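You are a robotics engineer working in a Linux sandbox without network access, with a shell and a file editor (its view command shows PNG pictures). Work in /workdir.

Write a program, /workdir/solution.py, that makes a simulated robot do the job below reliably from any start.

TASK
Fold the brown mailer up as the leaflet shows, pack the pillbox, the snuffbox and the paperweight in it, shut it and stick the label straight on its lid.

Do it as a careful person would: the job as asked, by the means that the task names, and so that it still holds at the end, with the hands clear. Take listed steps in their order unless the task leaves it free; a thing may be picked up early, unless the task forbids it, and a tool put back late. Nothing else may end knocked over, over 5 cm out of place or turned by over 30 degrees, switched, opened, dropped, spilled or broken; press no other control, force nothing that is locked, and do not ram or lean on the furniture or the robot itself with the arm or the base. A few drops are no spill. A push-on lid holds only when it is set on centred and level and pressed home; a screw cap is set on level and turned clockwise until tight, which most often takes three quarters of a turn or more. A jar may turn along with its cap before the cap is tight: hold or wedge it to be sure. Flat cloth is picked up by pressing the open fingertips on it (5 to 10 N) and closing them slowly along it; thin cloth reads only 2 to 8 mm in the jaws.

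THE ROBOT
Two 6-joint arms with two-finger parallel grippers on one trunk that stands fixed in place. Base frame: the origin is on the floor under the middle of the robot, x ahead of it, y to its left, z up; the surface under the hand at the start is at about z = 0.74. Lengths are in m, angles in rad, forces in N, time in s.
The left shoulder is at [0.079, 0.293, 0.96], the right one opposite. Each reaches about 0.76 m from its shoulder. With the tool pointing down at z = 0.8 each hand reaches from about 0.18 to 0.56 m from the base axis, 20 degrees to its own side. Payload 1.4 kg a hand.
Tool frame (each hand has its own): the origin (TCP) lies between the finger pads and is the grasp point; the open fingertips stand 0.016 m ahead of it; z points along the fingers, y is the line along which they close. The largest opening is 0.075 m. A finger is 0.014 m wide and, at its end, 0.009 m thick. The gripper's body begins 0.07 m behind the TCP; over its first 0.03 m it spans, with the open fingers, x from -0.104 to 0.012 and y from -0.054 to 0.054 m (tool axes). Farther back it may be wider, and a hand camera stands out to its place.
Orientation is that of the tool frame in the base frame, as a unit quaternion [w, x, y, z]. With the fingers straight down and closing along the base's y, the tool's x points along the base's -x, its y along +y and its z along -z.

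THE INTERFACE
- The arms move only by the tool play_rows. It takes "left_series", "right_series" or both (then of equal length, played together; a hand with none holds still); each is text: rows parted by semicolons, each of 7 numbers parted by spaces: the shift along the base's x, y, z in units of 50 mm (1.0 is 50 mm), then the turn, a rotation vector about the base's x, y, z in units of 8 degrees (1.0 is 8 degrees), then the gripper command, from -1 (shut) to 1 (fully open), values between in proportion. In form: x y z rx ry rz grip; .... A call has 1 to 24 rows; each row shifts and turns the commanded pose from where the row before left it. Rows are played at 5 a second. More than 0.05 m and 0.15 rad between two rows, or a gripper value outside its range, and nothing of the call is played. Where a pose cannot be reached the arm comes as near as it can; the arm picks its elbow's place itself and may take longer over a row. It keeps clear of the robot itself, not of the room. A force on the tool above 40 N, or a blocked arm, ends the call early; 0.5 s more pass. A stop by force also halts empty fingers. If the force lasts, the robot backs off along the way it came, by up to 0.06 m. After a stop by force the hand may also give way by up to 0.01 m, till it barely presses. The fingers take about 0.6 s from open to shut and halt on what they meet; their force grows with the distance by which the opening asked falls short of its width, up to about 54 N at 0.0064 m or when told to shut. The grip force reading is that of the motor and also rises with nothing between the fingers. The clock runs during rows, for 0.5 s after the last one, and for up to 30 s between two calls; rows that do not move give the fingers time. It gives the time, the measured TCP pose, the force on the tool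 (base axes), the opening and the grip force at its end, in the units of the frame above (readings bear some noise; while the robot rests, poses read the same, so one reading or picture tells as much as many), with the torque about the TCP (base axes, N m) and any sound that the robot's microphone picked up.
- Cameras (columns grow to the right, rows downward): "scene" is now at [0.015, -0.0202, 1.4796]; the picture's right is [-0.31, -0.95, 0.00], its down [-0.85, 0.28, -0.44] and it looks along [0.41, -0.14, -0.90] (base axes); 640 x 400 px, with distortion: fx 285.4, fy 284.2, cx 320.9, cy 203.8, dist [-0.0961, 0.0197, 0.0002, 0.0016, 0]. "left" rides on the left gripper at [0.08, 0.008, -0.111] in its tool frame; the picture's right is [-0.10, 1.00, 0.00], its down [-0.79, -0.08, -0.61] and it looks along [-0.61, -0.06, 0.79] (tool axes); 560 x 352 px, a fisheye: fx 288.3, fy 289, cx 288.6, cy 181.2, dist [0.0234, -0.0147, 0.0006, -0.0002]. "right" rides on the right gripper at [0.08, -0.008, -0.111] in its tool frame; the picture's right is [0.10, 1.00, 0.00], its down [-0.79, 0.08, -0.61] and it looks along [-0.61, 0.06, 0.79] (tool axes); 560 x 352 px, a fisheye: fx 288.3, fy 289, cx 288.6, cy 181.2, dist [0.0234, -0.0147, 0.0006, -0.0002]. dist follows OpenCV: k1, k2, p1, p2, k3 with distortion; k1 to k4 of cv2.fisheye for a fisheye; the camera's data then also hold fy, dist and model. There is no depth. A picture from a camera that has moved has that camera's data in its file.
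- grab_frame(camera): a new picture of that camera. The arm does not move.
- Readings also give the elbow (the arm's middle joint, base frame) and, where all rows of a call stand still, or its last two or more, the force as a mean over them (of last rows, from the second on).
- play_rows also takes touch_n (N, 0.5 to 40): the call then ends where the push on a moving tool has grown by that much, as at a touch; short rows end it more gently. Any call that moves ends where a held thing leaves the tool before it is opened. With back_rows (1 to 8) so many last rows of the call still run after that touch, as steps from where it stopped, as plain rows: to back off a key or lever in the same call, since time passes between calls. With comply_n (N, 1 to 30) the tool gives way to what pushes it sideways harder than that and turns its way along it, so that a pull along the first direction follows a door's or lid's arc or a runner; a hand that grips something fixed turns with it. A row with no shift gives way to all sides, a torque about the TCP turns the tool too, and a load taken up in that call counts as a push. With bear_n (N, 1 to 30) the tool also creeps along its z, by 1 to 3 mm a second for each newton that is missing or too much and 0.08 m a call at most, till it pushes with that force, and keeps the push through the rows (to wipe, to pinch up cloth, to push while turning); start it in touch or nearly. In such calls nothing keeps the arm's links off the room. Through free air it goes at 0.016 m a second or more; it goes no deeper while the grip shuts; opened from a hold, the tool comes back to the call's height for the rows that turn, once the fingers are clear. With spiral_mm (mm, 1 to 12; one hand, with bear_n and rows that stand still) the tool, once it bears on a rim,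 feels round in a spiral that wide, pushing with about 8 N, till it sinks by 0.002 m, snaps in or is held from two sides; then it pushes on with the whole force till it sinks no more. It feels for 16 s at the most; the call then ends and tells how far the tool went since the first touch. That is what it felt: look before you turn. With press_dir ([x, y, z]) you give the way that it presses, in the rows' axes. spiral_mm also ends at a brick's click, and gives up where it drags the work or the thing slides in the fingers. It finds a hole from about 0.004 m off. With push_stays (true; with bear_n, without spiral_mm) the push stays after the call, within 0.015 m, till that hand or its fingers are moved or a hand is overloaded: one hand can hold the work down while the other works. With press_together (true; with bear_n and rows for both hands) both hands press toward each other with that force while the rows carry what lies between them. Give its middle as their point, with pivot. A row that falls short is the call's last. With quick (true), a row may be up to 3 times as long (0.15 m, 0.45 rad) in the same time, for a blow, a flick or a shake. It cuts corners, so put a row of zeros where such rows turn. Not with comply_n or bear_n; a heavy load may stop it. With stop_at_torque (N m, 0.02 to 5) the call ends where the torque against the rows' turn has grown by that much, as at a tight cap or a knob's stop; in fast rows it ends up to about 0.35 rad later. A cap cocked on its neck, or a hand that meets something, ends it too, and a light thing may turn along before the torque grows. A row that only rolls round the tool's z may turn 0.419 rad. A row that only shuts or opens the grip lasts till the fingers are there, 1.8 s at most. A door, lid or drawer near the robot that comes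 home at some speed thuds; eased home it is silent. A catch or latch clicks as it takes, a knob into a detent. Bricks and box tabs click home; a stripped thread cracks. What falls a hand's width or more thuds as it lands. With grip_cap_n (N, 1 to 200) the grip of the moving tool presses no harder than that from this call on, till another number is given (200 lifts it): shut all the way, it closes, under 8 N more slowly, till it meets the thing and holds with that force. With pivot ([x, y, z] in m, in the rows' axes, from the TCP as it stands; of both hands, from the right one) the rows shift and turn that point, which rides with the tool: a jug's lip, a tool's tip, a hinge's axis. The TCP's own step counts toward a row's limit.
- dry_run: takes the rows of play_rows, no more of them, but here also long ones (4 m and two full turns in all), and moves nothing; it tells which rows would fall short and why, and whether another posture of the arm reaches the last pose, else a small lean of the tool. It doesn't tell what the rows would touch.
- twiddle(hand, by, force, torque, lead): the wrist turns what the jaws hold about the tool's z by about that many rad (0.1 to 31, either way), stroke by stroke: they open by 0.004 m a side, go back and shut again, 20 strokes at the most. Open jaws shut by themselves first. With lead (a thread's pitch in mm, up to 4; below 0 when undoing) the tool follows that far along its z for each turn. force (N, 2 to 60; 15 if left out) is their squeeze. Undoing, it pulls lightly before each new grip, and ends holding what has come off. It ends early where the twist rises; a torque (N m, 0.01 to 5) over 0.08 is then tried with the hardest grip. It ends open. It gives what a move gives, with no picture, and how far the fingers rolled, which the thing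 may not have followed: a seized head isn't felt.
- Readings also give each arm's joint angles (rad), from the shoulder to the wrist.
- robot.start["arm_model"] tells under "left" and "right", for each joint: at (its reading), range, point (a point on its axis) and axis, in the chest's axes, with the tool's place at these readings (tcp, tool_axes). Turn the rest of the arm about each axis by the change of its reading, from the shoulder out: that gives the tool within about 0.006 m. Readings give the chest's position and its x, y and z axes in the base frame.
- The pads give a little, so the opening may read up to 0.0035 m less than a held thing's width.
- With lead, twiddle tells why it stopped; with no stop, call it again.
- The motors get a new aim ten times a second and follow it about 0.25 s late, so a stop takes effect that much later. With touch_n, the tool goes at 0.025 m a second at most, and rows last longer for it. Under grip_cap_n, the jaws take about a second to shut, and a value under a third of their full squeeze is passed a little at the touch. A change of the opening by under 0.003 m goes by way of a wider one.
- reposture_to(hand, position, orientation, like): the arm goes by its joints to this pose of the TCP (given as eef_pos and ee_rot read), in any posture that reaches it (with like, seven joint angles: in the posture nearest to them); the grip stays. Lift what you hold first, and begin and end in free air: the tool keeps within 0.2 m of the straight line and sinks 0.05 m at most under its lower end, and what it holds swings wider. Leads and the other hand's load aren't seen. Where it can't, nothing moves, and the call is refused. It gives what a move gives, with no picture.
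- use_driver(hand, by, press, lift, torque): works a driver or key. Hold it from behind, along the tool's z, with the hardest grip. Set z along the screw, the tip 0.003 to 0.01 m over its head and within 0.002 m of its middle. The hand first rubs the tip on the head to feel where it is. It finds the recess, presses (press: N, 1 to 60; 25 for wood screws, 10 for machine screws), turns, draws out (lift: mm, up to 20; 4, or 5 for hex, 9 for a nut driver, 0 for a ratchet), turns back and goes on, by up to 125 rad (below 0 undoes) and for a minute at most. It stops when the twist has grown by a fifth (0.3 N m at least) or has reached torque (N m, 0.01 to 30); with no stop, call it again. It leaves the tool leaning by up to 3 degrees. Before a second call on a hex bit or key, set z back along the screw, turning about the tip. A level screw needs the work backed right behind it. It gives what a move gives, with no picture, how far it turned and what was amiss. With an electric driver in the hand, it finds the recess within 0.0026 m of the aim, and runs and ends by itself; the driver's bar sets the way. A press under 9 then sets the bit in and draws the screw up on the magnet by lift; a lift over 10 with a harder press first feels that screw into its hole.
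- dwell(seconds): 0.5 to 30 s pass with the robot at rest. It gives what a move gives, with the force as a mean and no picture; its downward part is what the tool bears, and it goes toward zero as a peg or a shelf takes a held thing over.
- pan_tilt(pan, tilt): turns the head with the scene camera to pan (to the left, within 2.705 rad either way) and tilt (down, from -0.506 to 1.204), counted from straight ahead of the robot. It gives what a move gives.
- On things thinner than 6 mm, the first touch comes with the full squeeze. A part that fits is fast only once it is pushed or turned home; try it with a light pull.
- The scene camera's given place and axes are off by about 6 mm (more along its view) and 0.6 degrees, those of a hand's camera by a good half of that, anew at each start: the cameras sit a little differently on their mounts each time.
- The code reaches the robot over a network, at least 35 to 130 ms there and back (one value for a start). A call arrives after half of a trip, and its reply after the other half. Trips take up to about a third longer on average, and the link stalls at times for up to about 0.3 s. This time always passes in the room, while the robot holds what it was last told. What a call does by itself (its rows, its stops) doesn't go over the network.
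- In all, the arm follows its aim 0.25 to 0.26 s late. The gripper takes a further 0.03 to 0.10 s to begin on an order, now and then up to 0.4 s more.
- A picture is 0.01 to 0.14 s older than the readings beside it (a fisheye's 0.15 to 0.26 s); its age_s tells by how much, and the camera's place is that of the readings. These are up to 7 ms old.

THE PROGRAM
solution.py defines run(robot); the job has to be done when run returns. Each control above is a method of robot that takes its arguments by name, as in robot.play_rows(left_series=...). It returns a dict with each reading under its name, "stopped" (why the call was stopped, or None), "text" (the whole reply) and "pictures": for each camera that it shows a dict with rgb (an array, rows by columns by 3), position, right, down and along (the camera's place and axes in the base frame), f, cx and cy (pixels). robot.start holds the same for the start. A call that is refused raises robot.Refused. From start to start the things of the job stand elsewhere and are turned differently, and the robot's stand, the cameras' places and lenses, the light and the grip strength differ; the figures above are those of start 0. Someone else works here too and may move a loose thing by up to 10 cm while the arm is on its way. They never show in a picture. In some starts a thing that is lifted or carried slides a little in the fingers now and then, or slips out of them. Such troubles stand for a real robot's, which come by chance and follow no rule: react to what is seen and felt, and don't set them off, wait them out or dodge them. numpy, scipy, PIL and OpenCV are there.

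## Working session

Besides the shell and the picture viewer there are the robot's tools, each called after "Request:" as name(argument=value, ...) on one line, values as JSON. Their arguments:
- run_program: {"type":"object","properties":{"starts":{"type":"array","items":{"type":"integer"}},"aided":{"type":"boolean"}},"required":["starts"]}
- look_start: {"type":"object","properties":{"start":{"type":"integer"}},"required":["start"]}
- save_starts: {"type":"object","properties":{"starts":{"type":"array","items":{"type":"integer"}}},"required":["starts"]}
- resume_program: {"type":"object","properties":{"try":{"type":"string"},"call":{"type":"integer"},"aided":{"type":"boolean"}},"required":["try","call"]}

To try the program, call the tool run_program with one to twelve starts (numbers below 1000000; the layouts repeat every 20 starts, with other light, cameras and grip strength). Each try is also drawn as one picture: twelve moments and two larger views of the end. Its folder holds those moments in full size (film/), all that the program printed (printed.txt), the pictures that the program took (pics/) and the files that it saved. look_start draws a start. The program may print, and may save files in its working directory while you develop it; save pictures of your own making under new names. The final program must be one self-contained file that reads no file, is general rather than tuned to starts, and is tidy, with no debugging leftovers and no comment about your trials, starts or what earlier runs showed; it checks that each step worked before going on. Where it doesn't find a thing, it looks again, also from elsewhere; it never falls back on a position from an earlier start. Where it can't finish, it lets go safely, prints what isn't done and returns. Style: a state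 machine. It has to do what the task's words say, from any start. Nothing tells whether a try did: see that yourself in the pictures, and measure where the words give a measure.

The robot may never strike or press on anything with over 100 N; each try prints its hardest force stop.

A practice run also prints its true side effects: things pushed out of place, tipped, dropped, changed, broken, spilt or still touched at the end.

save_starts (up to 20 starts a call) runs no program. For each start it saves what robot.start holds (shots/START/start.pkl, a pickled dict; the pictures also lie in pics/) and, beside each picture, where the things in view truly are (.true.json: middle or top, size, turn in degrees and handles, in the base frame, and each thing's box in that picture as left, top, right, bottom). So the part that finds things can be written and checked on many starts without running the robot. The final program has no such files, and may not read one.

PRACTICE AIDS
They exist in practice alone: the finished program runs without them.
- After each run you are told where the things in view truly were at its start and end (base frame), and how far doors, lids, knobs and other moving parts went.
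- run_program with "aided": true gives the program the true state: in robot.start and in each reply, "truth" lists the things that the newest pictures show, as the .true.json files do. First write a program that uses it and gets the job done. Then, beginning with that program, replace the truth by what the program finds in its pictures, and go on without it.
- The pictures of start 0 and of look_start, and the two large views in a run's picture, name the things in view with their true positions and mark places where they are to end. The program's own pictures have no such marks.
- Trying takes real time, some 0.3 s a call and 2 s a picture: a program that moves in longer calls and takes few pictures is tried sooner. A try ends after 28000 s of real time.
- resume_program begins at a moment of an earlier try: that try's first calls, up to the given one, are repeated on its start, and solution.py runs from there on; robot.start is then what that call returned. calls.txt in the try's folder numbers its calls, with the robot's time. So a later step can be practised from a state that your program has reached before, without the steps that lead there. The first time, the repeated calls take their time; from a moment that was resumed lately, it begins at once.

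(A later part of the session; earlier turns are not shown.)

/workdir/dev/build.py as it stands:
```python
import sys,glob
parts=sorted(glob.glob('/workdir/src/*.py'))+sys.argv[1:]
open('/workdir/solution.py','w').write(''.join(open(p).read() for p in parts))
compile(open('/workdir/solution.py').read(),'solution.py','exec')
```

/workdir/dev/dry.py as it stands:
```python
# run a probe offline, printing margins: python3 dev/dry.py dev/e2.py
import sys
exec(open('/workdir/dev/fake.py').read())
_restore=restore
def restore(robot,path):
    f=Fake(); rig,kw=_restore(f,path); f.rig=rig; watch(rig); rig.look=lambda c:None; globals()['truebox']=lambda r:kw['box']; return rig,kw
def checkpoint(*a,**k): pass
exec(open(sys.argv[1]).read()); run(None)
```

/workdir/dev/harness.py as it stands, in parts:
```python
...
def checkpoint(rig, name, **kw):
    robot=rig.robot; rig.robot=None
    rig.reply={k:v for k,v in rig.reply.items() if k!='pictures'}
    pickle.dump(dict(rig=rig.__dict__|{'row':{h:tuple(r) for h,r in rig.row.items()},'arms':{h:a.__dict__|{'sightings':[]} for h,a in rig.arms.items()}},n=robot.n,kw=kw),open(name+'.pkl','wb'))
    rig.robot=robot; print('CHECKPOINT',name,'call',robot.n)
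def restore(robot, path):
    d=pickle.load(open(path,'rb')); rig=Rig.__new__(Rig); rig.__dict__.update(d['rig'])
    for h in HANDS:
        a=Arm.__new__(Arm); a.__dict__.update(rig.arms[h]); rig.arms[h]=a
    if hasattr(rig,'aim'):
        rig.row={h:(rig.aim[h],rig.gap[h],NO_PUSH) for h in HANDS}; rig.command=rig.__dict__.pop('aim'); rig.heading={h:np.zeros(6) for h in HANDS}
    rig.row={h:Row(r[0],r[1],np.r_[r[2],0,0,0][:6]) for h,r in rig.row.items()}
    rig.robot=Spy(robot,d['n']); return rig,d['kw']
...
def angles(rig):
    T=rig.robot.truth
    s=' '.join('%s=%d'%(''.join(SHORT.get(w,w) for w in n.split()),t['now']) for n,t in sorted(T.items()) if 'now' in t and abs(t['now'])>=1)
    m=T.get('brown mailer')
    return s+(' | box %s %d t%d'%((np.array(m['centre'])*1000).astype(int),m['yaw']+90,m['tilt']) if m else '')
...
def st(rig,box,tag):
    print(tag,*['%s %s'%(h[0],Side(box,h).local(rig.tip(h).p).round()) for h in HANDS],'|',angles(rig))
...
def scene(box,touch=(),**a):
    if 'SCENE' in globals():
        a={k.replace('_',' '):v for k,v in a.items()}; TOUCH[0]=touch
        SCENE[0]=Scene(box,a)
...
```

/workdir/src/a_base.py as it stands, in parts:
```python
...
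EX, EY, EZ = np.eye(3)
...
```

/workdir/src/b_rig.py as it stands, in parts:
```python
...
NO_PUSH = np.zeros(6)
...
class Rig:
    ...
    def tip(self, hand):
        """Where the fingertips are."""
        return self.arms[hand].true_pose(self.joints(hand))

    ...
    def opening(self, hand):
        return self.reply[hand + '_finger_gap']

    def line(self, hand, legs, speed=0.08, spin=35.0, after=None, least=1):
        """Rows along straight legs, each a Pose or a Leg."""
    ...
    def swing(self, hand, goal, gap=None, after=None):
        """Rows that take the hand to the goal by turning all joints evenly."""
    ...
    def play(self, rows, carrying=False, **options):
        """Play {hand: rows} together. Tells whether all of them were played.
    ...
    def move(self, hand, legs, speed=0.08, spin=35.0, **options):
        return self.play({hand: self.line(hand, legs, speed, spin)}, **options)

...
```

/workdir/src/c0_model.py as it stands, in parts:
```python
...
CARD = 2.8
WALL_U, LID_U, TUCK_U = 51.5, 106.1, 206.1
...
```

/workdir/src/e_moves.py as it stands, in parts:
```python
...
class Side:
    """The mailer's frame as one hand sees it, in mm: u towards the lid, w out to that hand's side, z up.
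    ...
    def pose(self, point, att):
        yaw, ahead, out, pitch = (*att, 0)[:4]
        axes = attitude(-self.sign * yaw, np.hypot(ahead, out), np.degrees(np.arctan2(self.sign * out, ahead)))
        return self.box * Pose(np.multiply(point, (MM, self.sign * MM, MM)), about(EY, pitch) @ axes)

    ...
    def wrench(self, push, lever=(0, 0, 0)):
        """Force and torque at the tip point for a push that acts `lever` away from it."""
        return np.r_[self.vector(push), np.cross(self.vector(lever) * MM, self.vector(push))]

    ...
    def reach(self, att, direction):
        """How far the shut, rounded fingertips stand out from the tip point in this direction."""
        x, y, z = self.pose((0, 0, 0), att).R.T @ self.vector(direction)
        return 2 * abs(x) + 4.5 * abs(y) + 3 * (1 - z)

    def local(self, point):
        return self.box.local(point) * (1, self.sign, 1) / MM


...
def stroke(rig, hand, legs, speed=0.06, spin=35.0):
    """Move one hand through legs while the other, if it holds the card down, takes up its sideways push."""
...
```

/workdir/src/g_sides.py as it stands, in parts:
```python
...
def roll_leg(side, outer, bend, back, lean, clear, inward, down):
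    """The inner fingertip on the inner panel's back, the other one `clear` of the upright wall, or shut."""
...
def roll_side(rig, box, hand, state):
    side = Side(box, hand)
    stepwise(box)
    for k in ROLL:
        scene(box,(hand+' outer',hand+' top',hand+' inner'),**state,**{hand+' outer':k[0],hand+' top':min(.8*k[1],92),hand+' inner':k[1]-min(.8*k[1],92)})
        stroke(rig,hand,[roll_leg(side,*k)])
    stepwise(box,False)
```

```bash
cd /workdir
cat >> src/g_sides.py <<'E'


def nudge_walls(rig, side):
    """Push the front wall and pull the back wall upright, where the stiffness of their creases keeps them."""
    att = (0, -20, 15)
    front = np.array([-WALL_U - CARD / 2 - side.reach(att, EX), 60, 46])
    rows = rig.swing(side.hand, side.pose(front + (-25, 10, 45), att), 0)
    rows += rig.line(side.hand, [side.leg(front - 20 * EX, att)], after=rows[-1])
    rig.play({side.hand: rows})
    stroke(rig, side.hand, [side.leg(front + 2 * EX, att, 3 * EX)], 0.03); st(rig,side.box,'front')
    stroke(rig, side.hand, [side.leg(front - 10 * EX, att)], 0.02)
    att = (0, -10, 15)
    legs = [side.pose(front + (-25, 10, 45), (0, -20, 15)), side.pose((0, 60, 235), att), side.pose((110, 55, 230), att), side.pose((110, 55, 182), att)]
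    rig.move(side.hand, legs, 0.15); st(rig,side.box,'behind')
    stroke(rig, side.hand, [side.leg((30, 55, 184), att, -0.7 * EX)], 0.05); st(rig,side.box,'back')
    stroke(rig, side.hand, [side.leg((50, 55, 184), att), side.leg((75, 55, 184), att)], 0.025)
    rig.move(side.hand, [side.pose((80, 60, 232), att), side.pose((10, 150, 225), (0, -20, 20)), side.pose((3, 215, 110), (0, -25, 28))], 0.15); st(rig,side.box,'nudged')
E
cat > dev/e2.py <<'E'
def run(robot):
    rig,kw=restore(robot,'/workdir/runs/060_start16/p8.pkl'); box=goal=kw['box']
    state={'back':80,'front':80,'right back ear':88,'left back ear':88,'right front ear':92,'left front ear':92}; scene(box,('front','tuck'),**state,right_outer=42,right_top=22)
    hand='right'; side=Side(box,hand)
    rig.move(hand,[side.pose((0,200,130),(0,-20,20))],0.15)
    nudge_walls(rig,side)
    checkpoint(rig,'p8',box=box)
    state.update(back=90,front=88)
    roll_side(rig,box,'right',state)
    def note(t): print(t,side.local(rig.tip(hand).p).round(),round(rig.opening(hand)*1000,1),rig.reply['right_grip_force'],' '.join(x for x in angles(rig).split() if x[0] in 'RBF'))
    checkpoint(rig,'p9',box=box)
    leg=roll_leg(side,92,180,34,0,-3,3,0)._replace(gap=0)
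    rig.move(hand,[leg],grip_cap_n=10); note('cap')
    for f in (14,):
        rig.move(hand,[leg._replace(push=side.wrench((0.4*f,-3,-f)))]); note(f)
    rig.move(hand,[leg],grip_cap_n=200); note('hard')
    rig.move(hand,[leg._replace(gap=0.022,push=NO_PUSH)]); note('open')
E
python3 dev/dry.py dev/e2.py | grep -E 'r\.card|real|other|block|table|lim' | uniq;python3 dev/build.py dev/harness.py dev/e2.py
```

```text
nudge_wal<run    r.block 16(cam@7/8)
stroke<nudge_wal r.block 22(cam@0/4) r.card 8(finger/front@3/4) l.card 5(body/front@0/4) real 24(body@3/4)
stroke<nudge_wal r.block 23(cam@2/3) r.card 10(finger/front@0/3) l.card 5(body/front@0/3)Traceback (most recent call last):
  File "/workdir/dev/dry.py", line 8, in <module>
    exec(open(sys.argv[1]).read()); run(None)
                                    ~~~^^^^^^
  File "<string>", line 6, in run
  File "<string>", line 924, in nudge_walls
  File "<string>", line 435, in move
  File "<string>", line 356, in line
Failure: the right hand cannot reach [ 0.5 -0.1  1. ]
```

```bash
cd /workdir; ls; wc -l src/*.py dev/*.py
```

```text
dev
pics
runs
shots
solution.py
src
start0
v
   292 src/a_base.py
   157 src/b_rig.py
    50 src/c0_model.py
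    89 src/c_blank.py
    34 src/d_calib.py
    93 src/e_moves.py
   119 src/f_walls.py
    93 src/g_sides.py
     4 dev/build.py
    25 dev/camx.py
     8 dev/dry.py
    13 dev/e0.py
    31 dev/e1.py
    17 dev/e2.py
    13 dev/e3.py
    57 dev/fake.py
    23 dev/fing.py
    11 dev/fing2.py
    43 dev/fing3.py
    79 dev/fit0.py
    30 dev/fit1.py
    45 dev/fit2.py
    55 dev/fit3.py
    25 dev/fit4.py
    41 dev/fit5.py
    41 dev/fit6.py
    19 dev/g1.py
     8 dev/g2.py
    13 dev/g3.py
    21 dev/g4.py
    15 dev/g5.py
    14 dev/g6.py
    91 dev/geo.py
    81 dev/harness.py
    31 dev/kin0.py
     9 dev/off.py
    37 dev/opt.py
    15 dev/reach.py
    11 dev/t1.py
    23 dev/top.py
    16 dev/truthgeo.py
  1892 total
```

```bash
cd /workdir; cat src/a_base.py src/b_rig.py
```

```text
"""Fold a roll-end mailer, pack three things in it, shut it and label it."""
import re
from collections import namedtuple

import cv2
import numpy as np
from scipy.ndimage import gaussian_filter, map_coordinates
from scipy.optimize import least_squares
from scipy.spatial.transform import Rotation

TABLE_Z = 0.74
MM = 0.001
HANDS = ('left', 'right')
SIDE = {'left': 1, 'right': -1}
OTHER = {'left': 'right', 'right': 'left'}
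EX, EY, EZ = np.eye(3)


class Failure(Exception):
    """A step that could not be done."""


# ---------------------------------------------------------------- geometry

def unit(v):
    v = np.asarray(v, float)
    return v / np.linalg.norm(v, axis=-1, keepdims=True)


def turn(vector):
    """Rotation matrix of a rotation vector."""
    return cv2.Rodrigues(np.asarray(vector, float))[0]


def turn_vector(matrix):
    return Rotation.from_matrix(matrix).as_rotvec()


def about(axis, degrees):
    return turn(np.asarray(axis, float) * np.radians(degrees))


def sind(degrees):
    return np.sin(np.radians(degrees))


def cosd(degrees):
    return np.cos(np.radians(degrees))


def wrap(degrees, period=360.0):
    return (degrees + period / 2) % period - period / 2


class Pose:
    """A rigid placement: position p and axes R (columns)."""

    def __init__(self, p=(0, 0, 0), R=np.eye(3)):
        self.p = np.array(p, float)
        self.R = np.array(R, float)

    @classmethod
    def level(cls, x, y, yaw, z=TABLE_Z):
        return cls((x, y, z), about(EZ, yaw))

    @property
    def yaw(self):
        return float(np.degrees(np.arctan2(self.R[1, 0], self.R[0, 0])))

    def __mul__(self, other):
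        return Pose(self.p + self.R @ other.p, self.R @ other.R)

    def inverse(self):
        return Pose(-self.R.T @ self.p, self.R.T)

    def apply(self, points):
        return np.asarray(points, float) @ self.R.T + self.p

    def local(self, points):
        return (np.asarray(points, float) - self.p) @ self.R

    def nudged(self, step):
        """Shifted by step[:3] and turned by step[3:], both in the outer axes."""
        return Pose(self.p + step[:3], turn(step[3:6]) @ self.R)

    def shifted(self, shift):
        return Pose(self.p + shift, self.R)

    def step_to(self, other):
        return np.r_[other.p - self.p, turn_vector(other.R @ self.R.T)]


DOWN = np.diag([-1.0, 1.0, -1.0])


def attitude(yaw=0.0, lean=0.0, towards=0.0):
    """Tool axes: fingers down, turned by yaw, then the hand leaned over towards a bearing."""
    return about((-sind(towards), cosd(towards), 0), lean) @ about(EZ, yaw) @ DOWN


# -------------------------------------------------------------------- arms

JOINTS = [0, 1, 3, 4, 5, 6]
TIP = Pose((0, 0, 0.016))
OPENING = 0.075
LINK_MASS = np.array([1.3, 1.0, 0.5, 0.4, 0.7])
JOINT_FLEX = np.array([0, 0.0005, 0, 0.009, 0.004, 0])
JOINT_PLAY = np.array([0, 0, 0, 0.0011, 0.002, 0.0008])
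ERROR_SPREAD = np.r_[[0.015] * 3, [0.015] * 3, 0.02, 0.015, 0.015, 0.07, 0.035, 0.035, [0.001] * 3, [0.005] * 3]


class Arm:
    """One arm's kinematics, as read and as it really is. All poses are those of the fingertips."""

    def __init__(self, hand, start):
        model, chest = start['arm_model'][hand], np.array(start['chest position'])
        self.hand = hand
        self.home = np.array(model['at'])[JOINTS]
        self.limits = np.array(model['range'])[JOINTS]
        self.points = np.array(model['point'])[JOINTS] + chest
        self.axes = unit(np.array(model['axis'])[JOINTS])
        axes = Rotation.from_matrix(np.array(model['tool_axes']).T).as_matrix()
        self.home_tip = Pose(np.array(model['tcp']) + chest, axes) * TIP
        self.given_mount = self.home_tip.inverse() * picture_pose(start['pictures'][hand])
        self.mount = self.given_mount
        self.errors = np.zeros(len(ERROR_SPREAD))
        self.sightings = []

    def chain(self, q):
        """Tip pose, joint points and joint axes of the ideal arm."""
        R, t = np.eye(3), np.zeros(3)
        points, axes = np.empty((6, 3)), np.empty((6, 3))
        for j in range(6):
            points[j], axes[j] = R @ self.points[j] + t, R @ self.axes[j]
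            R = R @ turn(self.axes[j] * (q[j] - self.home[j]))
            t = points[j] - R @ self.points[j]
        return Pose(t, R) * self.home_tip, points, axes

    def read_pose(self, q):
        return self.chain(q)[0]

    def sag(self, q):
        """How far the joints give under the arm's own weight."""
        tip, points, axes = self.chain(q)
        centres = np.vstack([(points[1:-1] + points[2:]) / 2, tip.apply((-0.04, 0, -0.126))])
        torque = np.zeros(6)
        for j in range(1, 6):
            lever = LINK_MASS[j - 1:] @ (centres[j - 1:] - points[j])
            torque[j] = 9.81 * (axes[j, 1] * lever[0] - axes[j, 0] * lever[1])
        return JOINT_FLEX * torque + JOINT_PLAY * np.tanh(torque / 0.05)

    def true_pose(self, q, errors=None, sag=None):
        e = self.errors if errors is None else errors
        tilt = turn(e[3:6])
        base = Pose(e[:3] + self.points[0] - tilt @ self.points[0], tilt)
        sag = self.sag(q) if sag is None else sag
        return base * self.read_pose(q + e[6:12] + sag) * Pose(e[12:15], turn(e[15:18]))

    def solve(self, goal, q, true=True, margin=0.02):
        """Joint readings that put the tip at the goal, and what is left over (m)."""
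        q = np.array(q, float)
        weight = np.array([1, 1, 1, 0.15, 0.15, 0.15])
        for _ in range(40):
            tip, points, axes = self.chain(q)
            miss = (self.true_pose(q) if true else tip).step_to(goal) * weight
            if np.linalg.norm(miss) < 2e-5:
                break
            J = np.vstack([np.cross(axes, tip.p - points).T, 0.15 * axes.T])
            step = np.linalg.solve(J.T @ J + 1e-5 * np.eye(6), J.T @ miss)
            step *= min(1.0, 0.4 / np.abs(step).max())
            q = np.clip(q + step, self.limits[:, 0] + margin, self.limits[:, 1] - margin)
        return q, float(np.linalg.norm(miss))

    def calibrate(self):
        """Fit the arm's errors to all camera poses that were measured so far."""
        sags = [self.sag(q) for q, _, _ in self.sightings]

        def residuals(errors):
            parts = [errors / ERROR_SPREAD]
            for (q, camera, weight), sag in zip(self.sightings, sags):
                parts.append(weight @ camera.step_to(self.true_pose(q, errors, sag) * self.mount))
            return np.concatenate(parts)

        fit = least_squares(residuals, self.errors, x_scale=ERROR_SPREAD, max_nfev=8)
        self.errors = fit.x
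        return np.sqrt(np.mean(fit.fun[len(ERROR_SPREAD):].reshape(-1, 6) ** 2, axis=1))


# ----------------------------------------------------------------- cameras

def picture_pose(picture):
    axes = np.array([picture['right'], picture['down'], picture['along']]).T
    return Pose(picture['position'], Rotation.from_matrix(axes).as_matrix())


class View:
    """A picture with its lens and the pose of its camera."""

    def __init__(self, picture, pose, name):
        self.rgb = np.asarray(picture['rgb'])
        self.height, self.width = self.rgb.shape[:2]
        self.focal = np.array([picture['f'], picture.get('fy', picture['f'])], float)
        self.centre = np.array([picture['cx'], picture['cy']], float) - 0.5
        self.dist = np.array(picture.get('dist', np.zeros(5)), float)
        self.fisheye = picture.get('model') == 'fisheye'
        self.pose, self.name = pose, name
        self.hidden = np.zeros((self.height, self.width), bool)
        smooth = gaussian_filter(self.rgb.astype(np.float32), (0.5, 0.5, 0))
        self.light = smooth.sum(axis=2) + 12
        self.warmth = smooth[..., 0] - smooth[..., 1]
        self.red = self.warmth / self.light
        self.yellow = (smooth[..., 1] - smooth[..., 2]) / self.light
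        self.card = (self.red > 0.025) & (self.red < 0.17) & (self.yellow > 0.03) & (self.yellow < 0.2)
        self.table = (self.red < -0.05) & (self.yellow < 0.13)

    def project(self, points, pose=None):
        X = (pose or self.pose).local(points)
        d = self.dist
        if self.fisheye:
            r = np.hypot(X[..., 0], X[..., 1]) + 1e-12
            angle = np.arctan2(r, X[..., 2])
            a2 = angle * angle
            xy = X[..., :2] * (angle * (1 + a2 * (d[0] + a2 * (d[1] + a2 * (d[2] + a2 * d[3])))) / r)[..., None]
        else:
            z = np.maximum(X[..., 2], 1e-3)
            a, b = X[..., 0] / z, X[..., 1] / z
            r2 = np.minimum(a * a + b * b, 4)
            k = 1 + r2 * (d[0] + r2 * (d[1] + r2 * d[4]))
            xy = np.stack([a * k + 2 * d[2] * a * b + d[3] * (r2 + 2 * a * a),
                           b * k + d[2] * (r2 + 2 * b * b) + 2 * d[3] * a * b], axis=-1)
        return xy * self.focal + self.centre

    def rays(self, pixels):
        K = np.array([[self.focal[0], 0, self.centre[0]], [0, self.focal[1], self.centre[1]], [0, 0, 1]])
        undistort = cv2.fisheye.undistortPoints if self.fisheye else cv2.undistortPoints
        xy = undistort(np.asarray(pixels, float).reshape(-1, 1, 2), K, self.dist).reshape(-1, 2)
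        return unit(np.c_[xy, np.ones(len(xy))]) @ self.pose.R.T

    def on_level(self, pixels, z):
        """Where the rays of these pixels meet the level plane at height z."""
        rays = self.rays(pixels)
        return self.pose.p + rays * ((z - self.pose.p[2]) / rays[:, 2])[:, None]

    def sample(self, image, pixels, outside=0.0):
        return map_coordinates(np.asarray(image, np.float32), [pixels[..., 1], pixels[..., 0]], order=1, cval=outside)

    def normals(self, points, tangents, pose=None):
        """Pixels of edge points, and the unit normals of their edges in the picture."""
        pixels = self.project(points, pose)
        along = self.project(points + 1e-4 * tangents, pose) - pixels
        along /= np.linalg.norm(along, axis=1, keepdims=True) + 1e-12
        return pixels, np.c_[along[:, 1], -along[:, 0]]


def finger_outline():
    """Points and tangents of the open fingers' outline as a hand's own camera sees it."""
    corner, knee = np.array([5.1, 3.5, 0]), np.array([7.1, 5.6, -21])
    edges = [(corner, knee, np.linspace(0.2, 0.9, 12)),
             (corner * (1, 0, 1), corner, np.linspace(0.35, 0.65, 4)),
             (np.array([-29.4, 0, -34]), np.array([-8, 0, -4]), np.linspace(0, 1, 12))]
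    points = np.vstack([a + t[:, None] * (b - a) for a, b, t in edges]) * MM + (0, OPENING / 2, 0)
    tangents = np.vstack([np.tile(unit(b - a), (len(t), 1)) for a, b, t in edges])
    return np.vstack([points, points * (1, -1, 1)]), np.vstack([tangents, tangents * (-1, 1, -1)])


def fit_mount(views, given):
    """The camera's real place on its hand, from where the dark open fingers show in its pictures."""
    view = views[0]
    contrast = np.mean([v.rgb.mean(axis=2) + 2.0 * np.ptp(v.rgb, axis=2) for v in views], axis=0)
    contrast = gaussian_filter(contrast, 0.6)
    points, tangents = finger_outline()
    _, normals = view.normals(points, tangents, given)

    def score(step):
        pixels = view.project(points, given.nudged(step))
        rise = view.sample(contrast, pixels + 2 * normals) - view.sample(contrast, pixels - 2 * normals)
        return np.clip(rise, -30, 30).sum()

    step = max((np.r_[given.R @ (a, b, c) * MM, 0, 0, 0] for a in np.arange(-9, 9.1, 1)
                for b in np.arange(-9, 9.1, 1.5) for c in np.arange(-15, 15.1, 3)), key=score)
    spread = np.r_[[0.004] * 3, [0.005] * 3]
    for reach in (4, 3, 2):
        pixels, normals = view.normals(points, tangents, given.nudged(step))
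        offsets = np.arange(-reach - 1, reach + 1.01, 0.25)
        profile = view.sample(contrast, pixels[:, None] + offsets[:, None] * normals[:, None])
        rise = profile[:, 8:] - profile[:, :-8]
        found = pixels + normals * offsets[rise.argmax(axis=1) + 4][:, None]
        weight = (rise.max(axis=1) > 8) / 0.7
        step = least_squares(
            lambda s: np.r_[((view.project(points, given.nudged(s)) - found) * normals).sum(axis=1) * weight, s / spread],
            step, loss='soft_l1', x_scale=spread).x
    return given.nudged(step)


# ------------------------------------------------------------------ motion

ROW_TIME = 0.2
ROWS_PER_CALL = 24
JOINT_STIFFNESS = np.array([80, 80, 80, 10, 14, 10.0])
JOINT_DRAG = np.array([0.004, 0.005, 0.004, 0.005, 0.005, 0.004])
MOST_LEAD = 0.22
NO_PUSH = np.zeros(6)

Leg = namedtuple('Leg', 'pose gap push', defaults=(None, None))
Row = namedtuple('Row', 'joints gap push')


class Rig:
    """Moves the two hands through true poses and takes pictures with true camera poses.

    The joints are soft, so a wanted push is turned into a command that lies beyond the wanted place.
    """

    def __init__(self, robot):
        self.robot = robot
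        self.reply = robot.start
        self.arms = {hand: Arm(hand, robot.start) for hand in HANDS}
        self.row = {hand: Row(self.arms[hand].home, OPENING, NO_PUSH) for hand in HANDS}
        self.command = {hand: self.arms[hand].home for hand in HANDS}
        self.heading = {hand: np.zeros(6) for hand in HANDS}
        self.scene_error = Pose()

    def joints(self, hand):
        arm = self.arms[hand]
        w, x, y, z = self.reply[hand + '_ee_rot']
        tip = Pose(self.reply[hand + '_eef_pos'], Rotation.from_quat([x, y, z, w]).as_matrix()) * TIP
        return arm.solve(tip, np.array(self.reply[hand + '_joint angles'])[JOINTS], true=False, margin=-0.1)[0]

    def tip(self, hand):
        """Where the fingertips are."""
        return self.arms[hand].true_pose(self.joints(hand))

    def aimed(self, hand):
        """Where the fingertips are meant to be."""
        return self.arms[hand].true_pose(self.row[hand].joints)

    def opening(self, hand):
        return self.reply[hand + '_finger_gap']

    def line(self, hand, legs, speed=0.08, spin=35.0, after=None, least=1):
        """Rows along straight legs, each a Pose or a Leg."""
        arm, last, rows = self.arms[hand], after or self.row[hand], []
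        here = arm.true_pose(last.joints)
        for leg in legs:
            goal, gap, push = leg if isinstance(leg, Leg) else Leg(leg)
            goal = goal or here
            gap = last.gap if gap is None else gap
            push = last.push if push is None else np.asarray(push, float)
            step, q = here.step_to(goal), last.joints
            seconds = max(np.linalg.norm(step[:3]) / speed, np.degrees(np.linalg.norm(step[3:])) / spin,
                          np.linalg.norm(push[:3] - last.push[:3]) / 20)
            count = max(least, int(np.ceil(seconds / ROW_TIME - 1e-6)))
            for share in np.arange(1, count + 1) / count:
                q, miss = arm.solve(here.nudged(step * share), q)
                if miss > 0.002:
                    raise Failure(f'the {hand} hand cannot reach {goal.p.round(3)}')
                rows.append(Row(q, last.gap + (gap - last.gap) * share, last.push + (push - last.push) * share))
            here, last = goal, rows[-1]
        return rows

    def together(self, legs, speed=0.08):
        """Rows for {hand: legs} in which the hands end each leg at the same time."""
        rows = {hand: [self.row[hand]] for hand in legs}
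        for pair in zip(*legs.values()):
            count = max(len(self.line(hand, [leg], speed, after=rows[hand][-1])) for hand, leg in zip(legs, pair))
            for hand, leg in zip(legs, pair):
                rows[hand] += self.line(hand, [leg], speed, after=rows[hand][-1], least=count)
        return {hand: rows[hand][1:] for hand in legs}

    def swing(self, hand, goal, gap=None, after=None):
        """Rows that take the hand to the goal by turning all joints evenly."""
        arm, before = self.arms[hand], after or self.row[hand]
        first = before.joints
        last, miss = arm.solve(goal, first)
        if miss > 0.002:
            last, miss = arm.solve(goal, arm.home)
        if miss > 0.002:
            raise Failure(f'the {hand} hand cannot reach {goal.p.round(3)}')
        poses = [arm.read_pose(first + (last - first) * t) for t in np.linspace(0, 1, 9)]
        steps = np.array([a.step_to(b) for a, b in zip(poses, poses[1:])]) * 8
        count = int(max(np.linalg.norm(steps[:, :3], axis=1).max() / 0.035,
                        np.linalg.norm(steps[:, 3:], axis=1).max() / 0.12)) + 1
        gap = before.gap if gap is None else gap
        return [Row(first + (last - first) * k / count, gap, NO_PUSH) for k in range(1, count + 1)]

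    def steps(self, hand, rows):
        """The joint commands for the rows, and the steps of the tool pose and gripper commands that give them."""
        arm, commands, steps = self.arms[hand], [], []
        for row in rows:
            tip, points, axes = arm.chain(row.joints)
            self.heading[hand] = np.clip(self.heading[hand] + (row.joints - self.row[hand].joints) / 0.003, -1, 1)
            lead = np.c_[np.cross(axes, tip.p - points), axes] @ row.push / JOINT_STIFFNESS
            command = row.joints + lead / max(1.0, np.abs(lead).max() / MOST_LEAD) + self.heading[hand] * JOINT_DRAG
            here, there = (arm.read_pose(q) * TIP.inverse() for q in (self.command[hand], command))
            steps.append(np.r_[here.step_to(there), np.clip(2 * row.gap / OPENING - 1, -1, 1)])
            commands.append(command)
            self.row[hand], self.command[hand] = row, command
        return commands, steps

    def play(self, rows, carrying=False, **options):
        """Play {hand: rows} together. Tells whether all of them were played.

        The robot stops when something leaves a hand; unless that hand was carrying it, the rows go on.
        """
        length = max(len(r) for r in rows.values())
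        rows = {hand: r + [r[-1]] * (length - len(r)) for hand, r in rows.items()}
        commands, steps = zip(*(self.steps(hand, r) for hand, r in rows.items()))
        steps = np.array(steps)
        size = np.maximum(np.linalg.norm(steps[..., :3], axis=2) / 0.048, np.linalg.norm(steps[..., 3:6], axis=2) / 0.145)
        parts = size.max(axis=0).astype(int) + 1
        steps[..., :6] /= parts[:, None] * np.repeat([0.05, np.radians(8)], 3)
        steps, source = np.repeat(steps, parts, axis=1), np.repeat(np.arange(length), parts)
        for first in range(0, steps.shape[1], ROWS_PER_CALL):
            series = {hand + '_series': '; '.join(' '.join(f'{n:.5f}' for n in step) for step in part)
                      for hand, part in zip(rows, steps[:, first:first + ROWS_PER_CALL])}
            self.reply = self.robot.play_rows(**series, **options)
            short = re.search(r'out of reach.*?row (\d+)', self.reply['text'])
            if self.reply['stopped']:
                for hand in rows:
                    self.command[hand] = self.joints(hand)
                    self.row[hand] = Row(self.command[hand], self.row[hand].gap, NO_PUSH)
                left = re.search(r'row (\d+).*left the tool', self.reply['stopped'])
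                if left and not carrying:
                    last = source[first + int(left.group(1)) - 1]
                    return self.play({hand: r[min(last + 1, length - 1):] for hand, r in rows.items()}, length - last < 2, **options)
                return False
            if short:
                last = source[first + int(short.group(1)) - 1]
                for hand, command in zip(rows, commands):
                    self.row[hand], self.command[hand] = rows[hand][last], command[last]
                return False
        return True

    def move(self, hand, legs, speed=0.08, spin=35.0, **options):
        return self.play({hand: self.line(hand, legs, speed, spin)}, **options)

    def grip(self, hand, gap, **options):
        return self.play({hand: [self.row[hand]._replace(gap=gap)]}, **options)

    def look(self, camera):
        picture = self.robot.grab_frame(camera=camera)['pictures'][camera]
        given = picture_pose(picture)
        if camera == 'scene':
            return View(picture, given * self.scene_error, camera)
        arm = self.arms[camera]
        q = arm.solve(given * arm.given_mount.inverse(), self.joints(camera), true=False, margin=-0.1)[0]
        view = View(picture, arm.true_pose(q) * arm.mount, camera)
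        view.joints = q
        return view
```

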